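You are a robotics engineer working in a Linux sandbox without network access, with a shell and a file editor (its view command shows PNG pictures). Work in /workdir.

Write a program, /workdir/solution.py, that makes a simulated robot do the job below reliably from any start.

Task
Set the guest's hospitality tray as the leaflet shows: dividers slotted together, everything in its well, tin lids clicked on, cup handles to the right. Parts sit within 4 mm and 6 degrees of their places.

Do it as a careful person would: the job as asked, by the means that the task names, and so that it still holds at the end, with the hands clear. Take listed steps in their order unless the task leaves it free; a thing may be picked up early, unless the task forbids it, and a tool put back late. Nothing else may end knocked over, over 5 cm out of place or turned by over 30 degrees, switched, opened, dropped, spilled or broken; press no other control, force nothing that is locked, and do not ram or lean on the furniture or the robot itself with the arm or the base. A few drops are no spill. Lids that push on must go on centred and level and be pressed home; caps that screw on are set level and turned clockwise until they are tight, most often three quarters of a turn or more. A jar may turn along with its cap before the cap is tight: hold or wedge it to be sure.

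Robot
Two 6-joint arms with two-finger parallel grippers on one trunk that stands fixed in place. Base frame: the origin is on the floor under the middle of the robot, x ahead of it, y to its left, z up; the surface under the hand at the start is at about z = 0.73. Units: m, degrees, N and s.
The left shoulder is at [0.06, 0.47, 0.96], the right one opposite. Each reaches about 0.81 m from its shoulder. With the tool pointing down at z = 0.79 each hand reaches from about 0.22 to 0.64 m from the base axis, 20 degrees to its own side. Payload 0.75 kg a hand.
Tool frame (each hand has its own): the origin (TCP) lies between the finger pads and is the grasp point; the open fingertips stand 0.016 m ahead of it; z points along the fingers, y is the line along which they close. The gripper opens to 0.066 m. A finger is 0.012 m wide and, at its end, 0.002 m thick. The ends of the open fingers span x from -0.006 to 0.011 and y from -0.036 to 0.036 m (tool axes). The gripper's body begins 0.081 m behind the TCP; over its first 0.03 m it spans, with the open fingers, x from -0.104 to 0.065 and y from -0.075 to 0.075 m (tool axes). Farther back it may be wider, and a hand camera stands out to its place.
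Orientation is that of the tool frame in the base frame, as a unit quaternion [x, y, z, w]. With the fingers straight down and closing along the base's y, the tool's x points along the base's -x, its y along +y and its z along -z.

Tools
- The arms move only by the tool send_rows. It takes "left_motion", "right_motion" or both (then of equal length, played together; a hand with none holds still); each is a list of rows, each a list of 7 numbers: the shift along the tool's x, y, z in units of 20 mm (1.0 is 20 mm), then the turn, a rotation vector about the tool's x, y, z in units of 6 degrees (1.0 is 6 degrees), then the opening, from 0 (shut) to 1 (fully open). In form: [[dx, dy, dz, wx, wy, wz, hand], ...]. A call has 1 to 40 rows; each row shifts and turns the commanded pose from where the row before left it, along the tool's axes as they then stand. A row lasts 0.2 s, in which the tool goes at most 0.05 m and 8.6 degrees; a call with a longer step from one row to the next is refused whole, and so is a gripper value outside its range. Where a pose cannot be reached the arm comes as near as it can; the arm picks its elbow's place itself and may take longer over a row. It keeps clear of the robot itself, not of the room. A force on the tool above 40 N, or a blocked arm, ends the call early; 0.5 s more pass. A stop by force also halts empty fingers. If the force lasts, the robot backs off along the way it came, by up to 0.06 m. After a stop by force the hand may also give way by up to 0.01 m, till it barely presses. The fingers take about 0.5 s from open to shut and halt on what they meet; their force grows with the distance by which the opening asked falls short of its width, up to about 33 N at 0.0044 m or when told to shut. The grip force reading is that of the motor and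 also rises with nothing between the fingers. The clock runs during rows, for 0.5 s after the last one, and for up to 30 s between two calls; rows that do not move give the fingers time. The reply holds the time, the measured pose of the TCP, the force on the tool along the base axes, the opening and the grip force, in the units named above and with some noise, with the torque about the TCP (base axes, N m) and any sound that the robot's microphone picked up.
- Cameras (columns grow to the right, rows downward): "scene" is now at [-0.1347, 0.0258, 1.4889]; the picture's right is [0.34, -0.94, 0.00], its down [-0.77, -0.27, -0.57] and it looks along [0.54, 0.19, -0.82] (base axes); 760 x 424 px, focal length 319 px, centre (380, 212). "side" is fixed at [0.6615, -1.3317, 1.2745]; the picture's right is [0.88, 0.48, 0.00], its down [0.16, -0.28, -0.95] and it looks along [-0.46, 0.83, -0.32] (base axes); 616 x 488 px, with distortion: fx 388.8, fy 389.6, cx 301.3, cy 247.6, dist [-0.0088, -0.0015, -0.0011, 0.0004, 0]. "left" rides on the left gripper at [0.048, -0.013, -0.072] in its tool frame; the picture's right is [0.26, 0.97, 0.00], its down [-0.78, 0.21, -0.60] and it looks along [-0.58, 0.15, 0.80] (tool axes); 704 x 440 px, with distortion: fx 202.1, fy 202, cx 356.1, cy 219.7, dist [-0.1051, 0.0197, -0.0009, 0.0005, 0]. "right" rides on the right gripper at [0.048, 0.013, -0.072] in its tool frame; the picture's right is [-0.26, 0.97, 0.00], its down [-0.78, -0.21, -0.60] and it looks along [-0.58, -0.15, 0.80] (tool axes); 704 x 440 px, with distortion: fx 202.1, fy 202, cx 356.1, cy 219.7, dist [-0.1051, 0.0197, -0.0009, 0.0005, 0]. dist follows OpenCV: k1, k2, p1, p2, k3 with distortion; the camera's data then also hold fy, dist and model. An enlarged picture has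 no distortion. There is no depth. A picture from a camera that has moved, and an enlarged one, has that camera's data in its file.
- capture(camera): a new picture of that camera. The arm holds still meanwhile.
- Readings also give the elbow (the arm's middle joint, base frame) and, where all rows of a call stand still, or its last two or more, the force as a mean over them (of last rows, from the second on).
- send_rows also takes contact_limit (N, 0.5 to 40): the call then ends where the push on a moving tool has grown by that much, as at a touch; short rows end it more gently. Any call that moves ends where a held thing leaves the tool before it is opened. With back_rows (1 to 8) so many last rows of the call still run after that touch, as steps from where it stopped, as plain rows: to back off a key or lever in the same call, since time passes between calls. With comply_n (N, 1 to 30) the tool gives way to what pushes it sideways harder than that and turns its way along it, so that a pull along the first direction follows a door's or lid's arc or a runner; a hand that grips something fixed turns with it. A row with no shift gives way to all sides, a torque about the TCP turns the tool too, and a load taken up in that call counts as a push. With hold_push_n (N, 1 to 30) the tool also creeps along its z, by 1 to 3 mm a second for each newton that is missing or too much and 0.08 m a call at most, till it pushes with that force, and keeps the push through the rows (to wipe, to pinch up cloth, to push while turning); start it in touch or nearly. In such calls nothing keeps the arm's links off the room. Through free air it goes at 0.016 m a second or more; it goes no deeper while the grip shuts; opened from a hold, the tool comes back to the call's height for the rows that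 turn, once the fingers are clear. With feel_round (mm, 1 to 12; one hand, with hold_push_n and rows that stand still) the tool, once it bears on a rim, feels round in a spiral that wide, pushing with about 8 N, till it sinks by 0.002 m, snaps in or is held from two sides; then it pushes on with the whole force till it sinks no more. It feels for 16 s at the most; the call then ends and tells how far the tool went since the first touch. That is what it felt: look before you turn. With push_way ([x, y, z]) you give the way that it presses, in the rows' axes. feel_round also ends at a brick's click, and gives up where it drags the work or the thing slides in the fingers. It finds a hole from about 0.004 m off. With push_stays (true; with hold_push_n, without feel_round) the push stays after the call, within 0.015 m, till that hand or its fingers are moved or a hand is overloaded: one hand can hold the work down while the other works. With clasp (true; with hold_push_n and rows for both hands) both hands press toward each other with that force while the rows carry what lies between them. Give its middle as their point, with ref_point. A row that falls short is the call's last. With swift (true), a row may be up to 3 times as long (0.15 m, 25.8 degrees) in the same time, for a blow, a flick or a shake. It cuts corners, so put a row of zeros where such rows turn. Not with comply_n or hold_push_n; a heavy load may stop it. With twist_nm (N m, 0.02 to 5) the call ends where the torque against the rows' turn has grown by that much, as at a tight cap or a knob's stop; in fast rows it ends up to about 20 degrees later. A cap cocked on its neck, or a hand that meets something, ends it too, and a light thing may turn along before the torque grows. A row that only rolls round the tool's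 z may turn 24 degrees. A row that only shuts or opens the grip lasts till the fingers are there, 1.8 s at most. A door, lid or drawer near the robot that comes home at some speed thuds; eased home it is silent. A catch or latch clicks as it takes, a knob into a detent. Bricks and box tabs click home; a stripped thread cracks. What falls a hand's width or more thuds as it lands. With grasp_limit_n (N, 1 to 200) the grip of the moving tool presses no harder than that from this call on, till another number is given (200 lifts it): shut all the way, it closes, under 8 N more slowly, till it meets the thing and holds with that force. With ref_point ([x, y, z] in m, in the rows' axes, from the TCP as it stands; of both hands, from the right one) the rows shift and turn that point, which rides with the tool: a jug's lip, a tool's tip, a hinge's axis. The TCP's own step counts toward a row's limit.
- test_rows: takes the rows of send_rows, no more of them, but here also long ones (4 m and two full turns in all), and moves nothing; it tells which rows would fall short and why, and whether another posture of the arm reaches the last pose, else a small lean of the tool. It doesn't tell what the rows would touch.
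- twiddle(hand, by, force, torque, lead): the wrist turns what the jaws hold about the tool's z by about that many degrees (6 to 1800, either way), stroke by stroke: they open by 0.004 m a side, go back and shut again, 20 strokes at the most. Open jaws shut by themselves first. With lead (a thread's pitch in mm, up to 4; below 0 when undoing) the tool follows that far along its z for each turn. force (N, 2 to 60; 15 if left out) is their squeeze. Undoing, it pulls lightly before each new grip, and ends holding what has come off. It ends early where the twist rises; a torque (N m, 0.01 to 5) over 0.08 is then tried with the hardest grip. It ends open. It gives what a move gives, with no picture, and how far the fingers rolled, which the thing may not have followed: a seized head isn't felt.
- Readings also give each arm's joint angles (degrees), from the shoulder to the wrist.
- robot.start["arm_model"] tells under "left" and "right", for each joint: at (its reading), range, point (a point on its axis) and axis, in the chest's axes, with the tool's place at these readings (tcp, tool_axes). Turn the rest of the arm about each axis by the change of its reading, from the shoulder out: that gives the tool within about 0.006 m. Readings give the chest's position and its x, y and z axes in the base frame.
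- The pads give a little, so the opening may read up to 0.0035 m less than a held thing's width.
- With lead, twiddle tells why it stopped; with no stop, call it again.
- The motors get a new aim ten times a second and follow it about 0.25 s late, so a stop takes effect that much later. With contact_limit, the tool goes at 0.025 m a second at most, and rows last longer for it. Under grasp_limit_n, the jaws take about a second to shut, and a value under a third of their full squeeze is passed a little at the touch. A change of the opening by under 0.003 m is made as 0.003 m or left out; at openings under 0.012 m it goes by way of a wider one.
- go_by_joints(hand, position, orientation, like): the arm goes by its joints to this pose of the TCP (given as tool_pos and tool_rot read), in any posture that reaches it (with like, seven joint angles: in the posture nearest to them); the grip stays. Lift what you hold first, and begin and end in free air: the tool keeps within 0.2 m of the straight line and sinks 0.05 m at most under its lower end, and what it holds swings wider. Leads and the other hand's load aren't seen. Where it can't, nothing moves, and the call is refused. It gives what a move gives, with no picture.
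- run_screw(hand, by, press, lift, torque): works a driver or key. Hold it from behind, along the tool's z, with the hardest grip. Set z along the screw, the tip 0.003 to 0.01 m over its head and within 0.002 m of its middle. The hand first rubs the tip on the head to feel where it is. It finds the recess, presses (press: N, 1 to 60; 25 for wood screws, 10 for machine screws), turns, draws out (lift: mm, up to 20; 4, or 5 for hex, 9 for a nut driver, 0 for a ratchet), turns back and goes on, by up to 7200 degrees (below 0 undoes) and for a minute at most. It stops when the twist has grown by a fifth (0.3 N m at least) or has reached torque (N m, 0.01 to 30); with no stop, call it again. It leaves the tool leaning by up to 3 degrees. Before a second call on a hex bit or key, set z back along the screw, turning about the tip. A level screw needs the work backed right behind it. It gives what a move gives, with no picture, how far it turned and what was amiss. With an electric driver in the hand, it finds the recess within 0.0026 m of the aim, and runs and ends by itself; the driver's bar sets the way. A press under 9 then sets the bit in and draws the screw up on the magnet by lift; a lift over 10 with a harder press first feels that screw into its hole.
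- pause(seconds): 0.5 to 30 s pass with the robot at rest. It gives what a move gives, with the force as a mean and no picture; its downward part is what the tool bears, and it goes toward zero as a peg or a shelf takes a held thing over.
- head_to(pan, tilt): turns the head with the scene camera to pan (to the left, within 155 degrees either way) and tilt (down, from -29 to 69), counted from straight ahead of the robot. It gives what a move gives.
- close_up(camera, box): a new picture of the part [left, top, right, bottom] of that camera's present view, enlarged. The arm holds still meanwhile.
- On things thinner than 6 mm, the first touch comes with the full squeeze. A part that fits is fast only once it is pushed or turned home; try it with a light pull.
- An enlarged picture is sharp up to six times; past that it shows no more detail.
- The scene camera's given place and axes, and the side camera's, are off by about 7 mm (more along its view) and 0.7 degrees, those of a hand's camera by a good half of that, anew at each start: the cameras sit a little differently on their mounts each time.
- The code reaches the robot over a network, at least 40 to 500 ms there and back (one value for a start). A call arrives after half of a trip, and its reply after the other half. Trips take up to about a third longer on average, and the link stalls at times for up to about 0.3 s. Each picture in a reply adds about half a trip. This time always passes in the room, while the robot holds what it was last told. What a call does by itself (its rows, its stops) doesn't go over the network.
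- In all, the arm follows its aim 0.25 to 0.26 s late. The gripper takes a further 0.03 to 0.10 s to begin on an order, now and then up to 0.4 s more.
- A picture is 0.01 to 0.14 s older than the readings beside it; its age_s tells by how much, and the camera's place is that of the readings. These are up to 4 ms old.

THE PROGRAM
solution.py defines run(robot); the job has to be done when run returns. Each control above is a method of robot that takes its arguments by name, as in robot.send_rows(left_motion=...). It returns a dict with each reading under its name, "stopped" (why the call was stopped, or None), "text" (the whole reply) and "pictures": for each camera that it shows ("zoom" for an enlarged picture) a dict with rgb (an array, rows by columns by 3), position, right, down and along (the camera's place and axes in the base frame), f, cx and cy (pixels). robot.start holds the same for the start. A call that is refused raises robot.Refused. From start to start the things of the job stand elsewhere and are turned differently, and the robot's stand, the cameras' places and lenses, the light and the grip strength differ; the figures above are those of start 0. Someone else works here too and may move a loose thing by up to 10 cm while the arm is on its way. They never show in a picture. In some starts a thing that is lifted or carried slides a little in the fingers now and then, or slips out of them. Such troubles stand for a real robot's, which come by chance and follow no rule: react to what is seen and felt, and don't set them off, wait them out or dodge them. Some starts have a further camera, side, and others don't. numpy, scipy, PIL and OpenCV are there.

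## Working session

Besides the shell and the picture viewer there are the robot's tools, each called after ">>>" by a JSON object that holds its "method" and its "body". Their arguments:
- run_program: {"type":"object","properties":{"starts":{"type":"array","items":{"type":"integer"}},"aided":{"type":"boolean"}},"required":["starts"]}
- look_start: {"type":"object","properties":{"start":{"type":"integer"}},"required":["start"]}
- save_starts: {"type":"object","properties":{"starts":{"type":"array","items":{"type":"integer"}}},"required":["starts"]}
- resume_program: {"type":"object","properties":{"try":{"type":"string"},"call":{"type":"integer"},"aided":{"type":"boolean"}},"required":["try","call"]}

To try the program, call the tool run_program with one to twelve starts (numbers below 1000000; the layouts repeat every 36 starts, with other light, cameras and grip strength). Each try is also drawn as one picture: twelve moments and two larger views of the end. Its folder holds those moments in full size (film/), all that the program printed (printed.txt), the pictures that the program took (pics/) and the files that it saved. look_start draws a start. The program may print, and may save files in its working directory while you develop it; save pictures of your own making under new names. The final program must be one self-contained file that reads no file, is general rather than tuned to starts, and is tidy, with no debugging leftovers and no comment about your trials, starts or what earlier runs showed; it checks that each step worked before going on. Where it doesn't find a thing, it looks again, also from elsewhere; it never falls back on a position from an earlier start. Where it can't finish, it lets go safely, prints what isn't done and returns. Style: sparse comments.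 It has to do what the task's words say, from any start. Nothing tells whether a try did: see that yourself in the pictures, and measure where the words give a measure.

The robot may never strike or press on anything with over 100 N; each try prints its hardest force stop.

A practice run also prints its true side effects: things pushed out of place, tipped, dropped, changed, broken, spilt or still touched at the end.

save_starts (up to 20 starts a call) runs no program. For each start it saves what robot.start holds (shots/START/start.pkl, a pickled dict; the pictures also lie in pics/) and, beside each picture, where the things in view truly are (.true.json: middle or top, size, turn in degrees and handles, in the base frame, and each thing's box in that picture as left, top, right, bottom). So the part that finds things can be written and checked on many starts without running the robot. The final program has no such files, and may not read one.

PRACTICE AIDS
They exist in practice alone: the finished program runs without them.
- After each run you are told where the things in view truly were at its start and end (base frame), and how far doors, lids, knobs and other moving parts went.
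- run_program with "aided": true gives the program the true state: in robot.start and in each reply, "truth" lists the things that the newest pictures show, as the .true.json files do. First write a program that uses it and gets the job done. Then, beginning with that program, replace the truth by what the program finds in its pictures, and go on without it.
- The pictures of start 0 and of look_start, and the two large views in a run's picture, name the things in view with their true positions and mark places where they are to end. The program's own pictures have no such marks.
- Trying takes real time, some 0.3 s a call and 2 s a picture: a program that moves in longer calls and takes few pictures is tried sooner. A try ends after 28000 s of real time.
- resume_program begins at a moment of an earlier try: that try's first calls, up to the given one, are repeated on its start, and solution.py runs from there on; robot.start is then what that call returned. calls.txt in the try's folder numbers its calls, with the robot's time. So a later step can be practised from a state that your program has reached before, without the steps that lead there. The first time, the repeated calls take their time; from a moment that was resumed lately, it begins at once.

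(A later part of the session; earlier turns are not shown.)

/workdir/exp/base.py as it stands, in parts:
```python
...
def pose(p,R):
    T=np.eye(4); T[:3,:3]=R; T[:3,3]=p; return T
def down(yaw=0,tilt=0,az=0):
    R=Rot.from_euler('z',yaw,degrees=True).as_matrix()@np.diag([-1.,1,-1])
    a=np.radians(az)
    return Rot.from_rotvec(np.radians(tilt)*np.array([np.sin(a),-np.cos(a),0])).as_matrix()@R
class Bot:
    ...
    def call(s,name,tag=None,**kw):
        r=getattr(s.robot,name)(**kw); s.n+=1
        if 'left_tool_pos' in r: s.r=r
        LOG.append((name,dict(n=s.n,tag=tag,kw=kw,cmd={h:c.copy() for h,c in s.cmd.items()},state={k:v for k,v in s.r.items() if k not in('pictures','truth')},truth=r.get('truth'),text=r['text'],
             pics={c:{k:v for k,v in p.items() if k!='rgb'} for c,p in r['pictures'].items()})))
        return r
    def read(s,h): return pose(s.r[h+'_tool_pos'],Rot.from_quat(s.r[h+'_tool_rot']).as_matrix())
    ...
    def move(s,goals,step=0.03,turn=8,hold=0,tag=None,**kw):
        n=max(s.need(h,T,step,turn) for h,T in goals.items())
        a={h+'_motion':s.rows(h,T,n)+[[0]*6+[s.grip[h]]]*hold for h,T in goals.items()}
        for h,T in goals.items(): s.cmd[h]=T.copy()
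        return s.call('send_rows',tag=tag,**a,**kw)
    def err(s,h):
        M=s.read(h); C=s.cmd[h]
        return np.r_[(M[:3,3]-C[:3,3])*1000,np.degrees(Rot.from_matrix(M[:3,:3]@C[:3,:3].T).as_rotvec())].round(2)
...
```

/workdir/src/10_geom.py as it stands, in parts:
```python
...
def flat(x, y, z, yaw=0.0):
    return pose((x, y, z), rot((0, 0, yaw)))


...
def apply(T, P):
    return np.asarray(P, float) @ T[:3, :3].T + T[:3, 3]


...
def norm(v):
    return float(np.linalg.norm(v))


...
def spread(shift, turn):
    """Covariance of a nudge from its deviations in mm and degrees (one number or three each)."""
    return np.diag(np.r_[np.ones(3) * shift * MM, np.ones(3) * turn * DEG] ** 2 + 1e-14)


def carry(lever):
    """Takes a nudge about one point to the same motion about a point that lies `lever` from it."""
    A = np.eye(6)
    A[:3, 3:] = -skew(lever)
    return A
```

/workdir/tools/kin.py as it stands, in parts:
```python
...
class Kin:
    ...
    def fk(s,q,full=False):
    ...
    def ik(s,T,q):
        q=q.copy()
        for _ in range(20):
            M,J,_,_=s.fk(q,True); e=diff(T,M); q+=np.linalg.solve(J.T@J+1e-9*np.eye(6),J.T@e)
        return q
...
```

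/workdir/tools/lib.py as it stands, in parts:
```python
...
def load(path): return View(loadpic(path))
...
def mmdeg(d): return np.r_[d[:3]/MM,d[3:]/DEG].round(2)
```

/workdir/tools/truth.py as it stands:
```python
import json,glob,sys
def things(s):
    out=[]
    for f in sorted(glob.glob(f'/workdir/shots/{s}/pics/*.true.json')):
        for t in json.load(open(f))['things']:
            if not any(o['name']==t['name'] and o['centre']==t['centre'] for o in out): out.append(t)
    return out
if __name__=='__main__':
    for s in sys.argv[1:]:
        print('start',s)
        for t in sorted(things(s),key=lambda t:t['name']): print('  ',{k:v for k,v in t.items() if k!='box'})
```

```bash
cd /workdir && cat > exp/field2.py <<'EOF'
import sys,time,os; sys.path.insert(0,'tools')
from kin import Kin
from lib import *
OUT=pickle.load(open('exp/field.pkl','rb'))
def design(K,r,opts):
    T,J,P,A=K.fk(r['q'],True); cols=[J*DEG*2]
    if 'base' in opts: cols.append(carry(T[:3,3]-r['TT'][:3,3])@np.sqrt(spread(0.4,np.array([0.01,0.01,0.3]))))
    if 'mount' in opts:
        R=T[:3,:3]; B=np.zeros((6,6)); B[:3,:3]=R; B[3:,3:]=R; cols.append(B@np.sqrt(spread(0.3,0.4)))
    if 'grav' in opts:
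        c=T[:3,3]-T[:3,2]*0.1
        tau=np.array([np.cross(c-P[i],[0,0,-1])@A[i] for i in range(6)])
        cols.append(J*tau*DEG*2)
    if 'sign' in opts:
        cols.append(J*np.tanh((r['qc']-r['q'])/(0.1*DEG))*0.1*DEG)
    if 'lin' in opts:
        cols.append(J*(r['q']-np.radians([55,35,75,0,65,55]))*0.005)
    if 'link' in opts:
        for i in range(6): cols.append(carry(T[:3,3]-P[i])@np.sqrt(spread(0.01,0.01)))
    return np.hstack(cols)
for opts in ([],['base'],['base','mount'],['base','mount','grav'],['base','mount','sign'],['base','mount','grav','sign'],['base','mount','grav','lin']):
    print(opts)
    for (s,h),(st0,rows) in OUT.items():
        K=Kin(st0,h); A=[design(K,r,opts) for r in rows]; y=[gap(r['Tt'],r['T']) for r in rows]
        N=[carry(r['T'][:3,3]-r['TT'][:3,3])@r['cov']@carry(r['T'][:3,3]-r['TT'][:3,3]).T*0.3+spread(0.1,0.05) for r in rows]
        res=[]
        H=[a.T@np.linalg.solve(n,a) for a,n in zip(A,N)]; b=[a.T@np.linalg.solve(n,v) for a,n,v in zip(A,N,y)]
        for i in range(len(rows)):
            x=np.linalg.solve(sum(H)-H[i]+np.eye(len(H[0])),sum(b)-b[i]); res.append(y[i]-A[i]@x)
        x=np.linalg.solve(sum(H)+np.eye(len(H[0])),sum(b))
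        print(' ',s,h,mmdeg(np.sqrt(np.mean(np.array(res)**2,0))),(x[:6]*2).round(2),x[12:].round(1) if len(opts)>1 and len(opts)<4 else '')
EOF
python exp/field2.py
```

```text
[]
  2 left [0.29 0.85 0.27 0.1  0.13 0.12] [-0.23 -0.58  0.86  1.59 -0.85  1.96] 
  2 right [1.46 0.98 0.65 0.34 0.32 0.2 ] [-1.56 -0.83  1.13  4.24 -0.27  1.88] 
  9 left [0.3  0.36 0.33 0.28 0.21 0.08] [-0.3   0.52 -0.93 -0.12  1.54 -2.31] 
  9 right [0.56 1.3  0.35 0.29 0.3  0.06] [ 0.67 -0.87  1.28  0.58 -2.84  2.76] 
  13 left [0.62 0.61 0.54 0.27 0.33 0.08] [ 0.43  0.45 -0.29 -2.07  0.28 -0.03] 
  13 right [0.53 0.7  0.22 0.2  0.27 0.05] [-0.74 -0.6   1.03  2.78 -1.32 -0.6 ] 
['base']
  2 left [0.35 0.35 0.26 0.11 0.16 0.09] [-0.22 -0.23  0.01  1.49 -0.4   1.51] 
  2 right [0.87 0.41 0.68 0.2  0.36 0.06] [-1.58 -0.45  0.45  4.43 -0.16  2.41] 
  9 left [0.34 0.29 0.3  0.28 0.23 0.09] [-0.31  0.22 -0.5  -0.07  1.44 -2.17] 
  9 right [0.35 0.56 0.21 0.27 0.22 0.05] [ 0.63 -0.18  0.12  0.52 -2.5   2.24] 
  13 left [0.65 0.51 0.47 0.25 0.33 0.08] [ 0.42  0.58 -0.17 -2.07  0.08 -0.05] 
  13 right [0.3  0.22 0.22 0.18 0.17 0.04] [-0.74 -0.16  0.19  2.72 -1.05 -0.79] 
['base', 'mount']
  2 left [0.31 0.26 0.25 0.09 0.1  0.1 ] [-0.23 -0.28 -0.04  1.49 -0.29  1.47] [ 1.1  0.1  1.  -0.1  0.3 -0.1]
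  2 right [0.76 0.31 0.68 0.12 0.35 0.06] [-1.55 -0.4   0.38  4.26  0.16  2.38] [ 1.7  0.1 -1.9 -1.  -0.4  0.2]
  9 left [0.34 0.28 0.26 0.09 0.12 0.07] [-0.32  0.2  -0.4  -0.01  1.36 -2.15] [ 0.2  0.1  0.8 -0.2 -0.9  0.2]
  9 right [0.35 0.39 0.25 0.09 0.15 0.05] [ 0.56 -0.15  0.02  0.69 -2.07  2.08] [ 2.1 -0.7 -0.9 -0.4 -1.4  0.2]
  13 left [0.59 0.38 0.42 0.12 0.2  0.1 ] [ 0.4   0.57 -0.11 -2.01  0.15 -0.04] [ 1.4  0.2 -2.4  0.4 -0.8  0. ]
  13 right [0.27 0.22 0.21 0.06 0.1  0.05] [-0.79 -0.18  0.13  2.89 -0.77 -0.82] [ 0.3 -0.  -0.3 -0.1 -0.9 -0.1]
['base', 'mount', 'grav']
  2 left [0.3  0.23 0.22 0.09 0.11 0.1 ] [-0.24  0.26 -0.43  1.5  -0.45  1.46] [ 1.2  0.2  0.3 -0.   0.3 -0.1  0.  -0.4  0.9 -0.   0.1 -0. ]
  2 right [0.74 0.33 0.66 0.12 0.35 0.06] [-1.55 -0.48  0.5   4.25  0.18  2.38] [ 1.7  0.1 -0.5 -1.  -0.4  0.2  0.   0.  -0.2 -0.   1.1  0. ]
  9 left [0.35 0.26 0.27 0.09 0.11 0.06] [-0.32  0.46 -0.37  0.01  1.4  -2.16] [ 0.3  0.3 -0.6 -0.1 -0.9  0.2  0.  -0.1 -0.3  0.3 -0.2 -0. ]
  9 right [0.32 0.4  0.26 0.09 0.13 0.06] [ 0.56 -0.4   0.07  0.71 -2.15  2.08] [ 1.8 -0.5 -0.  -0.3 -1.3  0.2  0.   0.1  0.3  0.2  1.2  0. ]
  13 left [0.6  0.39 0.44 0.11 0.2  0.1 ] [ 0.4   0.03  0.23 -2.02  0.27 -0.03] [ 1.3  0.1 -0.8  0.3 -0.7  0.   0.   0.4 -0.6  0.1  0.8  0. ]
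  13 right [0.24 0.21 0.19 0.06 0.1  0.05] [-0.78 -0.   -0.08  2.89 -0.86 -0.82] [ 0.2 -0.   0.1 -0.1 -0.9 -0.1  0.  -0.2  0.6  0.1 -0.1 -0. ]
['base', 'mount', 'sign']
  2 left [0.3  0.28 0.26 0.1  0.1  0.1 ] [-0.24 -0.3  -0.    1.49 -0.3   1.47] [ 1.   0.   1.  -0.1  0.3 -0.1  0.1  0.   0.   0.2 -0.2  0.2]
  2 right [0.74 0.33 0.66 0.12 0.35 0.07] [-1.55 -0.42  0.4   4.28  0.13  2.38] [ 1.6 -0.  -1.5 -1.  -0.4  0.2 -0.   0.   0.1 -0.2 -0.3 -0.1]
  9 left [0.35 0.26 0.24 0.09 0.12 0.07] [-0.31  0.25 -0.48 -0.02  1.37 -2.15] [ 0.3  0.2  0.4 -0.2 -0.8  0.2 -0.1  0.   0.2 -0.3  0.   0. ]
  9 right [0.34 0.39 0.23 0.09 0.14 0.06] [ 0.55 -0.21  0.    0.71 -2.    1.96] [ 2.  -0.6 -0.  -0.4 -1.4  0.2  0.1  0.2  0.   0.  -0.3 -1. ]
  13 left [0.52 0.3  0.42 0.12 0.17 0.11] [ 0.43  0.53 -0.07 -2.07  0.13  0.01] [ 1.6  0.4 -2.1  0.3 -0.7 -0.  -0.  -0.  -0.4 -0.7  0.1 -0.1]
  13 right [0.28 0.24 0.21 0.06 0.1  0.06] [-0.79 -0.2   0.16  2.88 -0.78 -0.82] [ 0.4 -0.  -0.2 -0.1 -0.9 -0.1  0.   0.  -0.   0.1  0.   0. ]
['base', 'mount', 'grav', 'sign']
  2 left [0.3  0.24 0.23 0.1  0.11 0.1 ] [-0.25  0.25 -0.44  1.5  -0.48  1.46] 
  2 right [0.73 0.34 0.65 0.12 0.35 0.07] [-1.55 -0.47  0.49  4.26  0.16  2.38] 
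  9 left [0.36 0.25 0.25 0.08 0.11 0.07] [-0.32  0.52 -0.5   0.    1.39 -2.16] 
  9 right [0.32 0.39 0.25 0.09 0.12 0.06] [ 0.55 -0.39 -0.06  0.72 -2.08  1.96] 
  13 left [0.53 0.29 0.44 0.12 0.17 0.11] [ 0.43  0.02  0.38 -2.07  0.27  0.02] 
  13 right [0.27 0.22 0.19 0.06 0.11 0.06] [-0.79  0.03 -0.09  2.88 -0.86 -0.81] 
['base', 'mount', 'grav', 'lin']
  2 left [0.28 0.21 0.23 0.1  0.11 0.1 ] [-0.23  0.73 -0.32  1.49 -0.64  1.44] 
  2 right [0.71 0.3  0.68 0.13 0.34 0.07] [-1.54 -0.01  0.65  4.23  0.01  2.4 ] 
  9 left [0.35 0.29 0.28 0.1  0.11 0.07] [-0.31  0.27 -0.75  0.01  1.54 -2.14] 
  9 right [0.3  0.4  0.23 0.11 0.12 0.08] [ 0.56  0.41  0.69  0.68 -2.51  2.03] 
  13 left [0.6  0.34 0.49 0.12 0.19 0.12] [ 0.41  0.13 -0.04 -2.04  0.37  0.02] 
  13 right [0.24 0.2  0.23 0.06 0.1  0.04] [-0.8   0.32  0.31  2.88 -1.06 -0.84] 
```

```bash
cd /workdir && cat > exp/reach.py <<'EOF'
import sys; sys.path.insert(0,'tools')
from lib import *
from truth import things
S={'L':np.array([0.06,0.47]),'R':np.array([0.06,-0.47])}
for s in range(36):
    th=things(s); tr=[t for t in th if t['name']=='hospitality tray'][0]; TT=flat(*tr['centre'][:2],0.73,np.radians(tr['yaw']))
    d=lambda p,h: norm(np.array(p[:2])-S[h])
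    w=lambda x,y,h: d(apply(TT,[x*MM,y*MM,0]),h)
    g=lambda n,h: max([d(t['centre'],h) for t in th if n in t['name']]+[0])
    ld=[t for t in th if t['name']=='long divider']
    print('%2d tray %.2f %5.2f %4d'%(s,*tr['centre'][:2],tr['yaw']),'| long',[(t['centre'][:2],t['yaw']) for t in ld],'short %.2f caps %.2f>%.2f milk %.2f>%.2f tin %.2f>%.2f | bowl %.2f lid %.2f>%.2f sauc %.2f>%.2f cup %.2f bot>%.2f'%(g('short','R'),g('capsule','R'),w(107,-24,'R'),g('milk','R'),w(-46,-8,'R'),g('tea tin','R'),w(-13,59,'R'),max([d(t['centre'],'L') for t in th if t['name']=='sugar bowl']+[0]),g('bowl lid','L'),w(128,59,'L'),g('saucer','L'),w(24,-45,'L'),g('cup','L'),w(-76,59,'L')))
EOF
python exp/reach.py
cat > exp/stiff.py <<'EOF'
import sys,time,os; sys.path.insert(0,'tools')
from kin import Kin
from lib import *
for s in(2,9,13):
    d=f'runs/006_start{s}/'; L=pickle.load(open(d+'log.pkl','rb')); st0=L[0][1]
    for h in('left','right'):
        K=Kin(st0,h); X=[];Y=[]
        for n,c in L[1:]:
            if n=='send_rows' and c['tag'] in('stair_'+h,):
                q=K.q(c['state']); qc=K.ik(c['cmd'][h],q); T,J,_,_=K.fk(q,True)
                X.append(q-qc); Y.append(J.T@np.r_[c['state'][h+'_wrist_force'],c['state'][h+'_ft_torque']])
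        X=np.array(X);Y=np.array(Y)
        print(s,h,[ (np.polyfit(X[:,i],Y[:,i],1).round(2).tolist(),np.corrcoef(X[:,i],Y[:,i])[0,1].round(2)) for i in range(6)])
        print('   lag range',np.degrees(-X).min(0).round(2),np.degrees(-X).max(0).round(2),'tau',Y.min(0).round(2),Y.max(0).round(2))
print(st0['arm_model']['left']['range'], st0['arm_model']['left']['at'])
EOF
python exp/stiff.py | sed 's/np.float64//g'
```

```text
 0 tray 0.40  0.12  -88 | long [([0.549, 0.072], -90.0)] short 0.49 caps 0.64>0.58 milk 0.64>0.72 tin 0.55>0.73 | bowl 0.69 lid 0.41>0.62 sauc 0.31>0.47 cup 0.50 bot>0.48
 1 tray 0.41  0.02  -91 | long [([0.571, -0.002], -83.0)] short 0.48 caps 0.60>0.50 milk 0.40>0.64 tin 0.60>0.65 | bowl 0.59 lid 0.48>0.71 sauc 0.33>0.57 cup 0.47 bot>0.56
 2 tray 0.39  0.02   95 | long [([0.578, 0.011], -89.0)] short 0.44 caps 0.68>0.68 milk 0.33>0.55 tin 0.49>0.54 | bowl 0.56 lid 0.40>0.42 sauc 0.34>0.56 cup 0.47 bot>0.60
 3 tray 0.48  0.07  -88 | long [([0.64, 0.07], -89.0)] short 0.50 caps 0.54>0.59 milk 0.61>0.71 tin 0.65>0.73 | bowl 0.67 lid 0.55>0.72 sauc 0.38>0.57 cup 0.49 bot>0.58
 4 tray 0.42 -0.08  -89 | long [([0.594, -0.087], -92.0)] short 0.39 caps 0.57>0.44 milk 0.65>0.56 tin 0.61>0.58 | bowl 0.56 lid 0.54>0.79 sauc 0.36>0.65 cup 0.50 bot>0.63
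 5 tray 0.44  0.01  -89 | long [([0.583, 0.025], -90.0)] short 0.43 caps 0.60>0.51 milk 0.65>0.64 tin 0.51>0.66 | bowl 0.57 lid 0.49>0.73 sauc 0.33>0.59 cup 0.50 bot>0.58
 6 tray 0.40 -0.04  -90 | long [([0.577, -0.017], -97.0)] short 0.40 caps 0.60>0.45 milk 0.48>0.58 tin 0.54>0.59 | bowl 0.50 lid 0.56>0.76 sauc 0.34>0.61 cup 0.47 bot>0.59
 7 tray 0.46 -0.04  -93 | long [([0.628, -0.011], -96.0)] short 0.46 caps 0.63>0.50 milk 0.64>0.62 tin 0.62>0.64 | bowl 0.68 lid 0.56>0.78 sauc 0.70>0.64 cup 0.55 bot>0.63
 8 tray 0.42  0.01  -86 | long [([0.594, 0.017], -91.0)] short 0.44 caps 0.63>0.51 milk 0.57>0.64 tin 0.48>0.66 | bowl 0.60 lid 0.43>0.72 sauc 0.33>0.58 cup 0.47 bot>0.56
 9 tray 0.35 -0.04  -91 | long [([0.523, -0.04], -85.0)] short 0.37 caps 0.66>0.42 milk 0.63>0.55 tin 0.47>0.56 | bowl 0.60 lid 0.47>0.73 sauc 0.30>0.59 cup 0.46 bot>0.56
10 tray 0.45  0.08  -88 | long [([0.628, 0.041], -81.0)] short 0.53 caps 0.67>0.57 milk 0.41>0.70 tin 0.61>0.72 | bowl 0.60 lid 0.56>0.69 sauc 0.35>0.54 cup 0.50 bot>0.54
11 tray 0.39  0.07  -91 | long [([0.564, -0.006], -101.0)] short 0.45 caps 0.44>0.52 milk 0.66>0.66 tin 0.56>0.67 | bowl 0.57 lid 0.47>0.66 sauc 0.33>0.51 cup 0.44 bot>0.51
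12 tray 0.41  0.03  -90 | long [([0.584, -0.01], -90.0)] short 0.40 caps 0.42>0.51 milk 0.33>0.64 tin 0.60>0.65 | bowl 0.57 lid 0.38>0.71 sauc 0.31>0.56 cup 0.47 bot>0.55
13 tray 0.36  0.02  -91 | long [([0.535, 0.005], -79.0)] short 0.40 caps 0.32>0.47 milk 0.60>0.61 tin 0.47>0.62 | bowl 0.47 lid 0.35>0.68 sauc 0.30>0.54 cup 0.42 bot>0.52
14 tray 0.43  0.12  -92 | long [([0.593, 0.179], -88.0)] short 0.51 caps 0.63>0.59 milk 0.38>0.73 tin 0.61>0.74 | bowl 0.45 lid 0.41>0.64 sauc 0.31>0.50 cup 0.42 bot>0.51
15 tray 0.41  0.03  -90 | long [([0.58, 0.037], -88.0)] short 0.46 caps 0.59>0.51 milk 0.31>0.64 tin 0.56>0.65 | bowl 0.62 lid 0.41>0.71 sauc 0.34>0.56 cup 0.47 bot>0.55
16 tray 0.34 -0.09  -90 | long [([0.546, -0.111], -91.0)] short 0.34 caps 0.52>0.37 milk 0.49>0.51 tin 0.43>0.52 | bowl 0.49 lid 0.39>0.77 sauc 0.39>0.63 cup 0.49 bot>0.59
17 tray 0.40 -0.04  -94 | long [([0.572, -0.017], -93.0)] short 0.41 caps 0.32>0.45 milk 0.47>0.59 tin 0.64>0.60 | bowl 0.55 lid 0.47>0.75 sauc 0.35>0.60 cup 0.49 bot>0.59
18 tray 0.46  0.07  -88 | long [([0.643, 0.059], -86.0)] short 0.50 caps 0.69>0.57 milk 0.46>0.70 tin 0.61>0.72 | bowl 0.60 lid 0.49>0.70 sauc 0.35>0.56 cup 0.50 bot>0.56
19 tray 0.38  0.08  -89 | long [([0.553, 0.089], -77.0)] short 0.47 caps 0.57>0.53 milk 0.36>0.67 tin 0.55>0.67 | bowl 0.31 lid 0.41>0.64 sauc 0.30>0.50 cup 0.44 bot>0.49
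20 tray 0.46 -0.04  -87 | long [([0.63, 0.021], -96.0)] short 0.46 caps 0.70>0.50 milk 0.40>0.61 tin 0.58>0.64 | bowl 0.58 lid 0.49>0.78 sauc 0.39>0.64 cup 0.54 bot>0.62
21 tray 0.37 -0.03  -92 | long [([0.536, 0.0], -85.0)] short 0.37 caps 0.62>0.44 milk 0.43>0.58 tin 0.51>0.59 | bowl 0.55 lid 0.41>0.73 sauc 0.31>0.59 cup 0.45 bot>0.57
22 tray 0.41  0.03  -92 | long [([0.588, 0.037], -89.0)] short 0.40 caps 0.42>0.51 milk 0.33>0.64 tin 0.63>0.65 | bowl 0.66 lid 0.41>0.71 sauc 0.38>0.56 cup 0.46 bot>0.56
23 tray 0.47 -0.03  -93 | long [([0.639, -0.027], -91.0)] short 0.46 caps 0.64>0.51 milk 0.43>0.64 tin 0.58>0.66 | bowl 0.67 lid 0.46>0.78 sauc 0.40>0.63 cup 0.55 bot>0.64
24 tray 0.36  0.01  -91 | long [([0.545, 0.023], -87.0)] short 0.45 caps 0.56>0.46 milk 0.37>0.60 tin 0.59>0.61 | bowl 0.57 lid 0.44>0.69 sauc 0.35>0.55 cup 0.52 bot>0.53
25 tray 0.43 -0.09  -93 | long [([0.583, -0.075], -90.0)] short 0.39 caps 0.52>0.44 milk 0.29>0.56 tin 0.54>0.58 | bowl 0.59 lid 0.45>0.81 sauc 0.39>0.66 cup 0.53 bot>0.65
26 tray 0.41  0.02  -91 | long [([0.572, 0.091], -89.0)] short 0.44 caps 0.65>0.50 milk 0.28>0.64 tin 0.57>0.65 | bowl 0.52 lid 0.43>0.71 sauc 0.33>0.56 cup 0.48 bot>0.56
27 tray 0.43  0.01  -87 | long [([0.593, -0.022], -89.0)] short 0.44 caps 0.60>0.51 milk 0.43>0.64 tin 0.55>0.66 | bowl 0.64 lid 0.46>0.72 sauc 0.33>0.58 cup 0.49 bot>0.57
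28 tray 0.40  0.01  -92 | long [([0.59, 0.004], -96.0)] short 0.40 caps 0.63>0.49 milk 0.54>0.63 tin 0.52>0.63 | bowl 0.62 lid 0.38>0.71 sauc 0.34>0.57 cup 0.48 bot>0.56
29 tray 0.39  0.12  -90 | long [([0.559, 0.063], -93.0)] short 0.49 caps 0.38>0.57 milk 0.54>0.71 tin 0.64>0.72 | bowl 0.64 lid 0.53>0.62 sauc 0.29>0.47 cup 0.42 bot>0.48
30 tray 0.43 -0.09  -88 | long [([0.594, -0.12], -88.0)] short 0.39 caps 0.47>0.45 milk 0.53>0.56 tin 0.62>0.59 | bowl 0.62 lid 0.42>0.81 sauc 0.38>0.67 cup 0.52 bot>0.64
31 tray 0.41 -0.08  -91 | long [([0.59, 0.044], -90.0)] short 0.41 caps 0.65>0.44 milk 0.48>0.56 tin 0.55>0.58 | bowl 0.42 lid 0.44>0.79 sauc 0.40>0.65 cup 0.52 bot>0.63
32 tray 0.47  0.01  -89 | long [([0.617, 0.03], -92.0)] short 0.48 caps 0.42>0.54 milk 0.70>0.66 tin 0.65>0.68 | bowl 0.64 lid 0.49>0.75 sauc 0.38>0.61 cup 0.51 bot>0.60
33 tray 0.41  0.07  -90 | long [([0.558, 0.125], -90.0)] short 0.52 caps 0.65>0.54 milk 0.36>0.68 tin 0.65>0.69 | bowl 0.54 lid 0.42>0.67 sauc 0.31>0.53 cup 0.44 bot>0.53
34 tray 0.46  0.07  -90 | long [([0.633, 0.075], -90.0)] short 0.48 caps 0.62>0.58 milk 0.42>0.71 tin 0.68>0.72 | bowl 0.67 lid 0.45>0.70 sauc 0.35>0.55 cup 0.49 bot>0.56
35 tray 0.46  0.02  -93 | long [([0.625, 0.02], -88.0)] short 0.46 caps 0.67>0.53 milk 0.40>0.66 tin 0.62>0.68 | bowl 0.65 lid 0.50>0.73 sauc 0.38>0.59 cup 0.52 bot>0.60
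2 left [([71.43, 0.19], (0.44)), ([71.83, -0.32], (0.9)), ([136.92, 0.01], (0.47)), ([26.4, -0.02], (0.61)), ([107.97, -0.1], (0.57)), ([4.18, 0.01], (0.36))]
   lag range [-0.01 -1.82 -0.38 -0.4  -0.3  -0.3 ] [0.34 0.66 0.44 0.26 0.3  0.36] tau [-0.58 -1.83 -2.49 -0.2  -1.53 -0.07] [0.72 2.43 2.36 0.31 1.05 0.08]
2 right [([67.25, 0.15], (0.56)), ([63.16, -0.45], (0.84)), ([69.9, 0.2], (0.17)), ([30.31, 0.24], (0.44)), ([94.84, -0.25], (0.39)), ([2.69, -0.01], (0.22))]
   lag range [-0.15 -2.11 -0.17  0.25 -0.49 -0.47] [0.36 0.65 0.52 0.79 0.43 0.28] tau [-0.7  -2.17 -3.08 -0.32 -1.85 -0.07] [0.6  2.67 3.29 0.32 1.71 0.06]
9 left [([88.79, -0.08], (0.51)), ([59.86, -0.41], (0.83)), ([91.54, 0.3], (0.19)), ([31.13, 0.02], (0.45)), ([74.74, -0.25], (0.32)), ([5.24, -0.0], (0.52))]
   lag range [-0.21 -2.05  0.01 -0.17 -0.61 -0.38] [0.15 0.77 0.69 0.26 0.23 0.4 ] tau [-0.64 -2.11 -3.07 -0.32 -2.34 -0.06] [0.86 2.76 2.4  0.35 1.36 0.08]
9 right [([19.61, -0.09], (0.19)), ([78.18, -0.53], (0.91)), ([206.46, 0.46], (0.68)), ([21.37, 0.14], (0.42)), ([41.2, -0.09], (0.24)), ([6.45, -0.05], (0.63))]
   lag range [-0.32 -1.93 -0.25  0.23 -0.27 -0.84] [ 0.14  0.65  0.5   0.69  0.44 -0.13] tau [-0.56 -2.11 -3.02 -0.24 -1.66 -0.07] [0.4  2.92 2.6  0.23 1.23 0.06]
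13 left [([46.88, 0.0], (0.32)), ([70.6, -0.38], (0.87)), ([267.37, 1.36], (0.67)), ([19.51, -0.01], (0.43)), ([36.78, -0.14], (0.23)), ([4.1, 0.0], (0.46))]
   lag range [-0.17 -2.02 -0.22 -0.27 -0.72 -0.37] [0.28 0.74 0.81 0.34 0.2  0.43] tau [-0.51 -1.85 -3.03 -0.24 -1.68 -0.06] [0.81 2.46 2.96 0.37 1.67 0.07]
13 right [([61.59, -0.18], (0.45)), ([72.53, -0.66], (0.9)), ([124.07, 0.52], (0.4)), ([27.36, 0.11], (0.51)), ([45.37, -0.33], (0.29)), ([7.1, -0.02], (0.52))]
   lag range [-0.31 -2.02 -0.1   0.01 -0.68 -0.47] [0.11 0.47 0.77 0.62 0.16 0.1 ] tau [-0.67 -1.8  -2.69 -0.25 -1.73 -0.08] [0.6  2.55 2.51 0.35 1.28 0.08]
[[-175.0, 175.0], [-104.0, 70.0], [0.0, 0.0], [2.0, 178.0], [-175.0, 175.0], [-105.0, 126.0], [-175.0, 175.0]] [51.99, 17.26, 0.0, 69.15, 0.12, 94.37, 51.9]
```

```bash
cd /workdir && cat > exp/e7.py <<'EOF'
def go(b,P):
    h='right'; K=Kin(b.robot.start,h)
    def lag(tag=''):
        q=K.q(b.r); qc=K.ik(b.cmd[h],q); P(tag,'t %.1f'%b.r['clock'],'lag',np.degrees(qc-q).round(2),'err',b.err(h),'z %.4f'%b.r[h+'_tool_pos'][2],'F',b.r[h+'_wrist_force'],b.r['stopped'] or '')
    def jump(T):
        r=b.call('go_by_joints',hand=h,position=T[:3,3].tolist(),orientation=Rot.from_matrix(T[:3,:3]).as_quat().tolist()); b.cmd[h]=T.copy(); return r
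    b.move({'left':pose((0.25,0.68,1.05),down())})
    tr=[t for t in b.robot.start['truth'] if t['name']=='hospitality tray'][0]; x0,y0,_=tr['centre']
    A=pose((x0-0.04,y0+0.02,0.86),down())
    b.grip[h]=0
    b.move({h:A},hold=2); lag('rows')
    r=jump(raised(A,-0.02)); P(r['text']); lag('jump')
    for i in range(6): b.move({h:b.cmd[h]}); lag('zero')
    for i in range(3): b.call('pause',seconds=0.5); lag('pause')
    for i in range(8): b.move({h:raised(b.cmd[h],-0.002)}); lag('down2')
    r=b.move({h:raised(b.cmd[h],-0.13)},step=0.005,contact_limit=5); P(r['text']); lag('stop')
    b.cmd[h]=b.read(h)
    b.move({h:raised(b.cmd[h],0.06)},hold=2); lag('up')
    b.move({h:raised(b.cmd[h],-0.02)},hold=2); lag('down')
    jump(raised(A,-0.03)); lag('jump')
    b.move({h:raised(A,-0.1)},hold=2); lag('down')
    for i in range(8): b.move({h:raised(b.cmd[h],-0.005)}); lag('down5')
    r=b.move({h:b.cmd[h]},hold=20,hold_push_n=20); P(r['text']); lag('push')
    r=b.move({h:b.cmd[h]},hold=20,hold_push_n=20,push_stays=True); P(r['text']); lag('push')
    b.call('pause',seconds=0.5); lag('pause')
    b.move({h:raised(b.cmd[h],0.1)},hold=2); lag('up')
    b.move({h:raised(b.cmd[h],-0.02)},hold=2); lag('down')
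    jump(raised(A,-0.03)); lag('jump')
    b.move({h:raised(A,-0.1)},hold=2); lag('down')
    q0=K.ik(b.cmd[h],K.q(b.r)); J=K.fk(q0,True)[1]; St=np.array([70,75,200,25,80,6.])
    for F in (2,4,6,8,12,16,20,25,30):
        b.move({h:K.fk(q0+J.T@[0,0,-F,0,0,0]/St)},step=0.005,turn=1,hold=2); lag('own %d'%F); P('     ',b.r[h+'_tool_pos'],b.r[h+'_tool_rot'],b.r[h+'_ft_torque'])
        if b.r['stopped']: break
    b.move({h:K.fk(q0)},step=0.005,turn=1,hold=2); lag('back')
    b.move({h:raised(b.cmd[h],0.1)},hold=2); lag('up')
def raised(T,dz): return pose(T[:3,3]+(0,0,dz),T[:3,:3])
EOF
(cat exp/base.py; tail -n +2 tools/kin.py; cat exp/e7.py) > solution.py
```

```text
(no output)
```

>>> {"method": "run_program", "body": {"starts": [4], "aided": true}}

```text
start 4: the program ran to its end; ended at 69 s after 47 calls; force stops 2, the hardest at 43 N; side effects: none; picture: runs/007_start4/film.png
truly, at the start (base frame, m): hospitality tray middle [0.418, -0.076, 0.743], turned -89.0 degrees; long divider middle [0.594, -0.087, 0.751], turned -92.0 degrees; short divider middle [0.409, -0.292, 0.751], turned -1.0 degrees; strong coffee capsule middle [0.506, -0.517, 0.744], turned 43.0 degrees; strong coffee capsule middle [0.608, -0.305, 0.744], turned 171.0 degrees; mild coffee capsule middle [0.362, -0.555, 0.744], turned 20.0 degrees; mild coffee capsule middle [0.309, -0.384, 0.744], turned 93.0 degrees; milk portion middle [0.403, -0.46, 0.743], turned -5.0 degrees; milk portion middle [0.706, -0.365, 0.743], turned 58.0 degrees; green tea tin middle [0.669, -0.443, 0.76], turned -164.0 degrees; breakfast tea tin middle [0.527, -0.351, 0.76], turned -89.0 degrees; sugar bowl middle [0.579, 0.259, 0.753], turned 8.0 degrees; sugar bowl lid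 middle [0.593, 0.399, 0.744], turned -140.0 degrees; saucer middle [0.331, 0.235, 0.74], turned -90.0 degrees; coffee cup middle [0.455, 0.157, 0.758], turned 9.0 degrees; saucer middle [0.339, 0.397, 0.74], turned 29.0 degrees
truly, at the end (base frame, m): hospitality tray middle [0.426, -0.065, 0.743], turned -90.0 degrees; long divider middle [0.594, -0.087, 0.751], turned -92.0 degrees; short divider middle [0.409, -0.292, 0.751], turned -1.0 degrees; strong coffee capsule middle [0.506, -0.517, 0.744], turned 43.0 degrees; strong coffee capsule middle [0.608, -0.305, 0.744], turned 171.0 degrees; mild coffee capsule middle [0.362, -0.555, 0.744], turned 20.0 degrees; mild coffee capsule middle [0.309, -0.384, 0.744], turned 93.0 degrees; milk portion middle [0.403, -0.46, 0.743], turned -5.0 degrees; green tea tin middle [0.669, -0.443, 0.76], turned -164.0 degrees; breakfast tea tin middle [0.527, -0.351, 0.76], turned -89.0 degrees; sugar bowl middle [0.579, 0.259, 0.753], turned 8.0 degrees; sugar bowl lid middle [0.593, 0.399, 0.744], turned -140.0 degrees; saucer middle [0.331, 0.235, 0.74], turned -90.0 degrees; coffee cup middle [0.455, 0.157, 0.758], turned 9.0 degrees; saucer middle [0.339, 0.397, 0.74], turned 29.0 degrees; coffee cup middle [0.492, 0.241, 0.758], turned 0.0 degrees
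```

```bash
cd /workdir && cat $(ls -d runs/* | tail -1)/out.txt
```

```text
rows t 7.5 lag [ 0.26  0.64 -0.74  0.17  0.08  0.11] err [ 0.9  -3.7   2.2  -0.11 -0.11 -0.11] z 0.8622 F [-7.5, -10.7, -0.2] 
clock: 8.4
left_tool_pos: [0.2498, 0.6815, 1.0431]
left_tool_rot: [-0.001, 1.0, -0.013, 0.001]
left_wrist_force: [-2.6, -3.8, -0.9]
left_ft_torque: [-0.11, 0.14, -0.03]
left_gripper_width: 0.066
left_grip_force: 0.0
left_joint angles: [-48.8, -13.4, 0.0, 107.7, 1.0, 86.7, -48.8]
left_elbow: [0.052, 0.4608, 1.2659]
right_tool_pos: [0.3787, -0.0581, 0.8382]
right_tool_rot: [0.001, 1.0, -0.004, -0.001]
right_wrist_force: [2.6, 2.5, 3.5]
right_ft_torque: [-0.14, 0.12, 0.02]
right_gripper_width: 0.0
right_grip_force: 25.8
right_joint angles: [52.4, 41.3, 0.0, 69.9, -0.2, 69.3, 52.5]
right_elbow: [0.208, -0.278, 1.1458]
chest position: [-0.0, -0.0001, 0.9599]
chest axes: [[1.0, 0.0, 0.0], [0.0, 1.0, 0.0], [0.0, 0.0, 1.0]]
head pan, tilt: [-3.0, 46.8]
jump t 8.4 lag [ 0.11 -0.2   0.    0.24 -0.23 -0.09] err [ 0.7  -2.1  -1.8  -0.46  0.11 -0.11] z 0.8382 F [2.6, 2.5, 3.5] 
zero t 9.2 lag [ 0.09 -0.25 -0.04  0.23 -0.18 -0.1 ] err [ 0.4  -2.   -2.5  -0.46  0.11 -0.11] z 0.8375 F [1.1, 2.6, 3.5] 
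zero t 10.1 lag [ 0.09 -0.24 -0.12  0.19 -0.11 -0.09] err [ 0.2  -2.1  -2.8  -0.46  0.23 -0.11] z 0.8372 F [1.2, 2.6, 3.3] 
zero t 11.0 lag [ 0.08 -0.28 -0.14  0.22 -0.12 -0.1 ] err [ 0.1  -2.3  -3.3  -0.57  0.23 -0.11] z 0.8367 F [1.0, 2.0, 2.9] 
zero t 11.8 lag [ 0.08 -0.3  -0.18  0.21 -0.11 -0.1 ] err [-0.1  -2.4  -3.6  -0.57  0.23 -0.11] z 0.8364 F [0.6, 0.5, 3.3] 
zero t 12.7 lag [ 0.06 -0.32 -0.19  0.25 -0.05 -0.11] err [ 0.   -2.3  -3.9  -0.57  0.23 -0.11] z 0.8361 F [1.6, 1.1, 1.6] 
zero t 13.6 lag [ 0.06 -0.33 -0.22  0.21 -0.07 -0.1 ] err [-0.2  -2.4  -4.1  -0.57  0.34 -0.11] z 0.8359 F [0.5, -0.4, 2.0] 
pause t 14.7 lag [ 0.04 -0.34 -0.24  0.22 -0.08 -0.12] err [-0.5  -2.4  -4.3  -0.69  0.34 -0.11] z 0.8357 F [0.5, -0.2, 2.1] 
pause t 15.8 lag [ 0.03 -0.39 -0.23  0.21 -0.1  -0.12] err [-0.7  -2.5  -4.6  -0.69  0.34 -0.11] z 0.8354 F [0.7, -1.3, 2.6] 
pause t 17.0 lag [ 0.02 -0.41 -0.23  0.21 -0.1  -0.12] err [-0.8  -2.5  -4.8  -0.69  0.34 -0.11] z 0.8352 F [-1.6, -1.5, 2.0] 
down2 t 17.9 lag [ 0.05 -0.39 -0.19  0.18 -0.25 -0.11] err [-0.9  -2.7  -4.5  -0.8   0.34 -0.11] z 0.8335 F [-1.8, -2.5, 2.4] 
down2 t 18.7 lag [ 0.02 -0.36 -0.07  0.21 -0.18 -0.12] err [-0.4  -2.   -3.6  -0.57  0.23 -0.11] z 0.8324 F [0.9, 0.3, 3.6] 
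down2 t 19.6 lag [-0.01 -0.5  -0.01  0.2  -0.14 -0.19] err [-0.5  -1.6  -4.6  -0.69  0.34 -0.11] z 0.8294 F [-0.1, -0.7, 3.3] 
down2 t 20.4 lag [ 0.01 -0.48  0.13  0.21 -0.36 -0.19] err [-0.4  -1.8  -3.7  -0.69  0.34 -0.11] z 0.8283 F [-0.4, -0.1, 3.4] 
down2 t 21.3 lag [ 0.01 -0.54  0.21  0.21 -0.45 -0.19] err [-0.4  -1.8  -3.9  -0.69  0.34 -0.11] z 0.8261 F [-0.6, -2.4, 2.5] 
down2 t 22.1 lag [-0.01 -0.46  0.27  0.23 -0.3  -0.2 ] err [ 0.2  -0.9  -2.9  -0.46  0.23 -0.11] z 0.8251 F [1.1, 2.4, 3.0] 
down2 t 23.0 lag [-0.01 -0.29 -0.04  0.26 -0.13 -0.2 ] err [-0.2  -1.6  -2.8  -0.46  0.11 -0.11] z 0.8232 F [2.9, 3.9, 3.9] 
down2 t 23.9 lag [-0.01 -0.4   0.    0.21 -0.22 -0.2 ] err [-0.6  -1.7  -3.7  -0.57  0.23 -0.11] z 0.8203 F [0.3, 0.2, 2.8] 
clock: 27.4
left_tool_pos: [0.251, 0.6827, 1.0437]
left_tool_rot: [-0.001, 1.0, -0.011, 0.003]
left_wrist_force: [0.9, 0.1, -0.2]
left_ft_torque: [0.06, -0.07, 0.04]
left_gripper_width: 0.066
left_grip_force: 0.1
left_joint angles: [-48.8, -13.2, 0.0, 107.5, 1.1, 86.5, -48.8]
left_elbow: [0.0528, 0.462, 1.2661]
right_tool_pos: [0.3778, -0.0567, 0.7615]
right_tool_rot: [0.001, 1.0, -0.004, 0.0]
right_wrist_force: [-1.5, -1.0, 1.0]
right_ft_torque: [0.19, -0.08, -0.03]
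right_gripper_width: 0.0
right_grip_force: 26.2
right_joint angles: [52.5, 48.6, 0.0, 71.9, -0.3, 59.9, 52.7]
right_elbow: [0.221, -0.26, 1.114]
right joints allow a turn about the tool's z of: [120.0, -220.0]
chest position: [-0.0, -0.0001, 0.9599]
chest axes: [[1.0, 0.0, 0.0001], [0.0, 1.0, 0.0], [-0.0001, 0.0, 1.0]]
head pan, tilt: [-3.0, 46.8]
stopped in row 14 (right hand): the force on the tool changed by as much as was asked; the commanded pose now lies on the row's line, as far along as the tool got
stop t 27.4 lag [-0.07  8.03 -1.33  0.32 -7.08 -0.32] err [-0.2  -0.7  67.5  -0.46  0.   -0.11] z 0.7615 F [-1.5, -1.0, 1.0] stopped in row 14 (right hand): the force on the tool changed by as much as was asked; the commanded pose now lies on the row's line, as far along as the tool got
up t 28.9 lag [ 0.06 -1.28 -1.19  0.04  0.74  0.19] err [ -4.    -6.3  -17.2   -1.49   1.03   0.11] z 0.8043 F [-1.9, -1.9, -5.7] 
down t 30.1 lag [ 0.02  0.55 -0.46  0.05  0.17  0.23] err [ 0.   -0.6   2.8   0.11 -0.23  0.23] z 0.8043 F [1.5, 1.6, 0.5] 
jump t 31.1 lag [-0.01 -2.12 -1.16  0.15  0.75 -0.08] err [ -5.3   -7.5  -24.7   -2.06   1.37   0.  ] z 0.8053 F [-2.4, -3.4, -4.1] 
down t 32.7 lag [-0.01  0.15  0.05 -0.03 -0.64  0.  ] err [-1.   -1.    1.6  -0.34  0.34  0.  ] z 0.7616 F [-0.6, -1.3, 16.6] 
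down5 t 33.6 lag [-0.    0.7   0.02 -0.01 -0.88  0.  ] err [-0.3  -0.4   6.5  -0.11  0.11  0.  ] z 0.7615 F [-4.1, -5.2, 18.6] 
down5 t 34.4 lag [-0.03  1.23  0.02 -0.04 -0.97 -0.  ] err [ 0.4   1.1  11.3   0.23 -0.11  0.  ] z 0.7613 F [-4.6, -6.8, 21.7] 
down5 t 35.3 lag [-0.03  1.82 -0.02 -0.03 -1.14 -0.01] err [ 1.2   2.2  16.5   0.46 -0.34  0.  ] z 0.7615 F [-4.5, -6.3, 24.6] 
down5 t 36.1 lag [-0.03  2.34 -0.   -0.12 -1.28  0.01] err [ 2.    3.6  21.3   0.92 -0.57  0.  ] z 0.7613 F [-12.3, -14.8, 29.2] 
down5 t 37.0 lag [ 0.01  2.9  -0.03 -0.12 -1.2  -0.02] err [ 3.7   5.2  26.3   1.38 -0.92 -0.11] z 0.7613 F [-12.5, -16.3, 32.4] 
down5 t 38.1 lag [-0.    3.39  0.04 -0.22 -1.51  0.06] err [ 4.2   6.5  31.3   1.6  -1.03 -0.11] z 0.7613 F [-1.1, -0.3, 2.7] stopped in row 1 (right hand): the force on the tool passed its limit at 40 N (the readings are from after the stop); the commanded pose is now the measured one
down5 t 39.0 lag [-0.02  3.99 -0.05 -0.17 -1.83  0.09] err [ 4.6   7.   36.4   1.83 -1.15  0.  ] z 0.7614 F [0.7, -0.9, 2.8] 
down5 t 39.8 lag [-0.02  4.62 -0.2  -0.17 -2.13  0.08] err [ 4.9   7.5  41.5   1.95 -1.26  0.  ] z 0.7615 F [-5.6, -7.9, 6.5] 
clock: 44.7
left_tool_pos: [0.2506, 0.6824, 1.0435]
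left_tool_rot: [-0.002, 1.0, -0.012, 0.002]
left_wrist_force: [-0.1, 1.0, -0.7]
left_mean force: [0.36, 0.19, 0.03]
left_ft_torque: [0.01, 0.01, 0.01]
left_gripper_width: 0.066
left_grip_force: 0.1
left_joint angles: [-48.9, -13.2, 0.0, 107.5, 1.1, 86.6, -48.8]
left_elbow: [0.0528, 0.462, 1.2661]
right_tool_pos: [0.3863, -0.0434, 0.7616]
right_tool_rot: [0.0, 1.0, 0.025, 0.018]
right_wrist_force: [-8.7, -12.1, 21.4]
right_mean force: [-9.44, -12.72, 20.72]
right_ft_torque: [-0.31, 0.47, 0.01]
right_gripper_width: 0.001
right_grip_force: 2.9
right_joint angles: [52.5, 49.0, 0.0, 71.2, 0.2, 56.3, 52.4]
right_elbow: [0.2211, -0.2589, 1.1119]
right joints allow a turn about the tool's z of: [120.0, -220.0]
chest position: [-0.0003, -0.0002, 0.9599]
chest axes: [[1.0, 0.0, 0.0004], [0.0, 1.0, 0.0001], [-0.0004, -0.0001, 1.0]]
head pan, tilt: [-3.0, 46.8]
stops so far: 1, the hardest at 40 N
push t 44.7 lag [-0.08  4.31  0.42 -0.12 -1.17 -0.01] err [ 8.3  12.6  41.6   2.86 -2.06  0.  ] z 0.7616 F [-8.7, -12.1, 21.4] 
clock: 49.5
left_tool_pos: [0.2506, 0.6824, 1.0435]
left_tool_rot: [-0.002, 1.0, -0.012, 0.002]
left_wrist_force: [0.5, 0.1, 0.7]
left_mean force: [0.13, 0.28, -0.01]
left_ft_torque: [0.02, 0.01, 0.03]
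left_gripper_width: 0.066
left_grip_force: 0.1
left_joint angles: [-48.9, -13.2, 0.0, 107.5, 1.1, 86.6, -48.8]
left_elbow: [0.0528, 0.462, 1.2661]
right_tool_pos: [0.3867, -0.0426, 0.7618]
right_tool_rot: [0.0, 0.999, 0.026, 0.019]
right_wrist_force: [-6.2, -7.8, 22.9]
right_mean force: [-8.31, -11.44, 22.17]
right_still pressing with: 20
right_ft_torque: [-0.28, 0.42, 0.04]
right_gripper_width: 0.001
right_grip_force: 3.4
right_joint angles: [52.5, 49.1, 0.0, 71.1, 0.2, 56.2, 52.4]
right_elbow: [0.2221, -0.259, 1.1119]
right joints allow a turn about the tool's z of: [120.0, -220.0]
chest position: [-0.0003, -0.0002, 0.9599]
chest axes: [[1.0, 0.0, 0.0004], [0.0, 1.0, 0.0001], [-0.0004, -0.0001, 1.0]]
head pan, tilt: [-3.0, 46.8]
stops so far: 1, the hardest at 40 N
push t 49.5 lag [-0.08  4.27  0.54 -0.17 -1.08  0.01] err [ 8.7  13.4  41.8   2.98 -2.18  0.  ] z 0.7618 F [-6.2, -7.8, 22.9] 
pause t 50.7 lag [-0.08  4.26  0.54 -0.17 -1.07  0.  ] err [ 8.7  13.5  41.8   2.98 -2.18  0.  ] z 0.7618 F [-4.8, -8.4, 22.4] 
up t 52.5 lag [-0.06  0.25 -0.45 -0.05  0.29 -0.17] err [-1.1  -0.3   0.2   0.11  0.   -0.11] z 0.8202 F [-0.6, -0.2, -5.0] 
down t 53.8 lag [-0.07  2.08  0.27 -0.03 -0.22 -0.18] err [ 3.2   5.4  20.4   1.72 -1.26 -0.11] z 0.8204 F [3.3, 2.8, 1.5] 
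jump t 54.7 lag [-0.09 -0.61 -0.88  0.02  0.58 -0.2 ] err [-3.2  -3.   -9.7  -0.69  0.57 -0.11] z 0.8203 F [-5.8, -7.7, -1.2] 
down t 56.4 lag [-0.11  0.13  0.05 -0.06 -0.31 -0.2 ] err [-1.2   0.5   1.5  -0.11  0.11 -0.11] z 0.7615 F [-0.4, 1.2, 14.7] 
own 2 t 57.8 lag [-0.09  0.93  0.22 -0.12 -0.33 -0.12] err [ 1.19  3.58  9.5   0.63 -0.35 -0.12] z 0.7616 F [-6.4, -6.1, 16.0] 
      [0.3769, -0.0554, 0.7616] [0.001, 1.0, -0.001, -0.002] [0.03, -0.06, 0.0]
own 4 t 59.3 lag [-0.07  1.71  0.42 -0.16 -0.41 -0.1 ] err [ 3.55  6.55 17.33  1.38 -0.92 -0.12] z 0.7616 F [-4.6, -5.3, 21.0] 
      [0.3769, -0.0555, 0.7616] [0.001, 1.0, -0.001, -0.002] [-0.03, -0.05, -0.04]
own 6 t 60.8 lag [-0.03  2.51  0.54 -0.29 -0.34  0.06] err [ 6.08  9.72 24.99  2.25 -1.39 -0.12] z 0.7615 F [-1.1, -1.1, 29.0] 
      [0.377, -0.0555, 0.7615] [0.001, 1.0, 0.0, -0.003] [-0.28, 0.14, -0.04]
own 8 t 62.2 lag [-0.03  3.3   0.69 -0.29 -0.34  0.06] err [ 8.58 13.08 32.68  3.   -1.96 -0.12] z 0.7615 F [-6.4, -6.1, 33.2] 
      [0.377, -0.0554, 0.7615] [0.001, 1.0, 0.0, -0.003] [0.1, -0.14, 0.0]
own 12 t 63.7 lag [-0.07  4.89  1.02 -0.18 -0.39 -0.04] err [13.7  19.87 47.84  4.38 -3.23 -0.12] z 0.7615 F [-1.4, -1.7, 4.0] stopped in row 5 (right hand): the force on the tool passed its limit at 43 N (the readings are from after the stop); the commanded pose is now the measured one
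      [0.3769, -0.0554, 0.7615] [0.001, 1.0, -0.001, -0.002] [0.15, -0.05, -0.02]
back t 66.9 lag [-0.01  3.41  0.61 -0.3  -0.53  0.22] err [ 7.   10.7  34.2   2.86 -1.95  0.11] z 0.7942 F [-1.3, -0.7, -4.8] 
up t 68.8 lag [ 0.06  3.2   0.93 -0.35 -0.59  0.19] err [ 3.9   6.1  34.1   2.98 -1.95  0.  ] z 0.8941 F [-1.5, -2.0, -5.7] 
```

```bash
cd /workdir && cat > exp/e8.py <<'EOF'
def go(b,P):
    rng=np.random.default_rng(1)
    Ks={h:Kin(b.robot.start,h) for h in('left','right')}
    def jump(h,T):
        r=b.call('go_by_joints',hand=h,position=T[:3,3].tolist(),orientation=Rot.from_matrix(T[:3,:3]).as_quat().tolist()); b.cmd[h]=T.copy(); return r
    D=[]
    for k,(pl,pr) in enumerate(((pose((0.45,0.2,0.95),down()),pose((0.33,-0.3,0.88),down())),(pose((0.42,0.1,0.86),down(60)),pose((0.58,-0.2,0.88),down(30,25,30))))):
        b.move({'left':pl,'right':pr})
        G={'left':pl,'right':pr}
        for h in G: jump(h,G[h])
        q0={h:Ks[h].q(b.r) for h in G}
        for i in range(130):
            q={h:Ks[h].q(b.r) for h in G}; qc={}
            for h in G:
                u=rng.uniform(-1,1,6)*[0.5,1.6,1.0,0.7,0.9,0.7]+[0,-1.0,-0.4,0,0,0]
                qc[h]=q[h]+np.radians(u)+0.15*(q0[h]-q[h])
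            b.move({h:Ks[h].fk(qc[h]) for h in G},hold=1 if i%2 else 0,step=0.045)
            for h in G: D.append((k,h,i,q[h],qc[h],Ks[h].q(b.r),b.r[h+'_wrist_force'],b.r[h+'_ft_torque']))
    pickle.dump(D,open('steps.pkl','wb'))
EOF
(cat exp/base.py; tail -n +2 tools/kin.py; cat exp/e8.py) > solution.py
```

```text
(no output)
```

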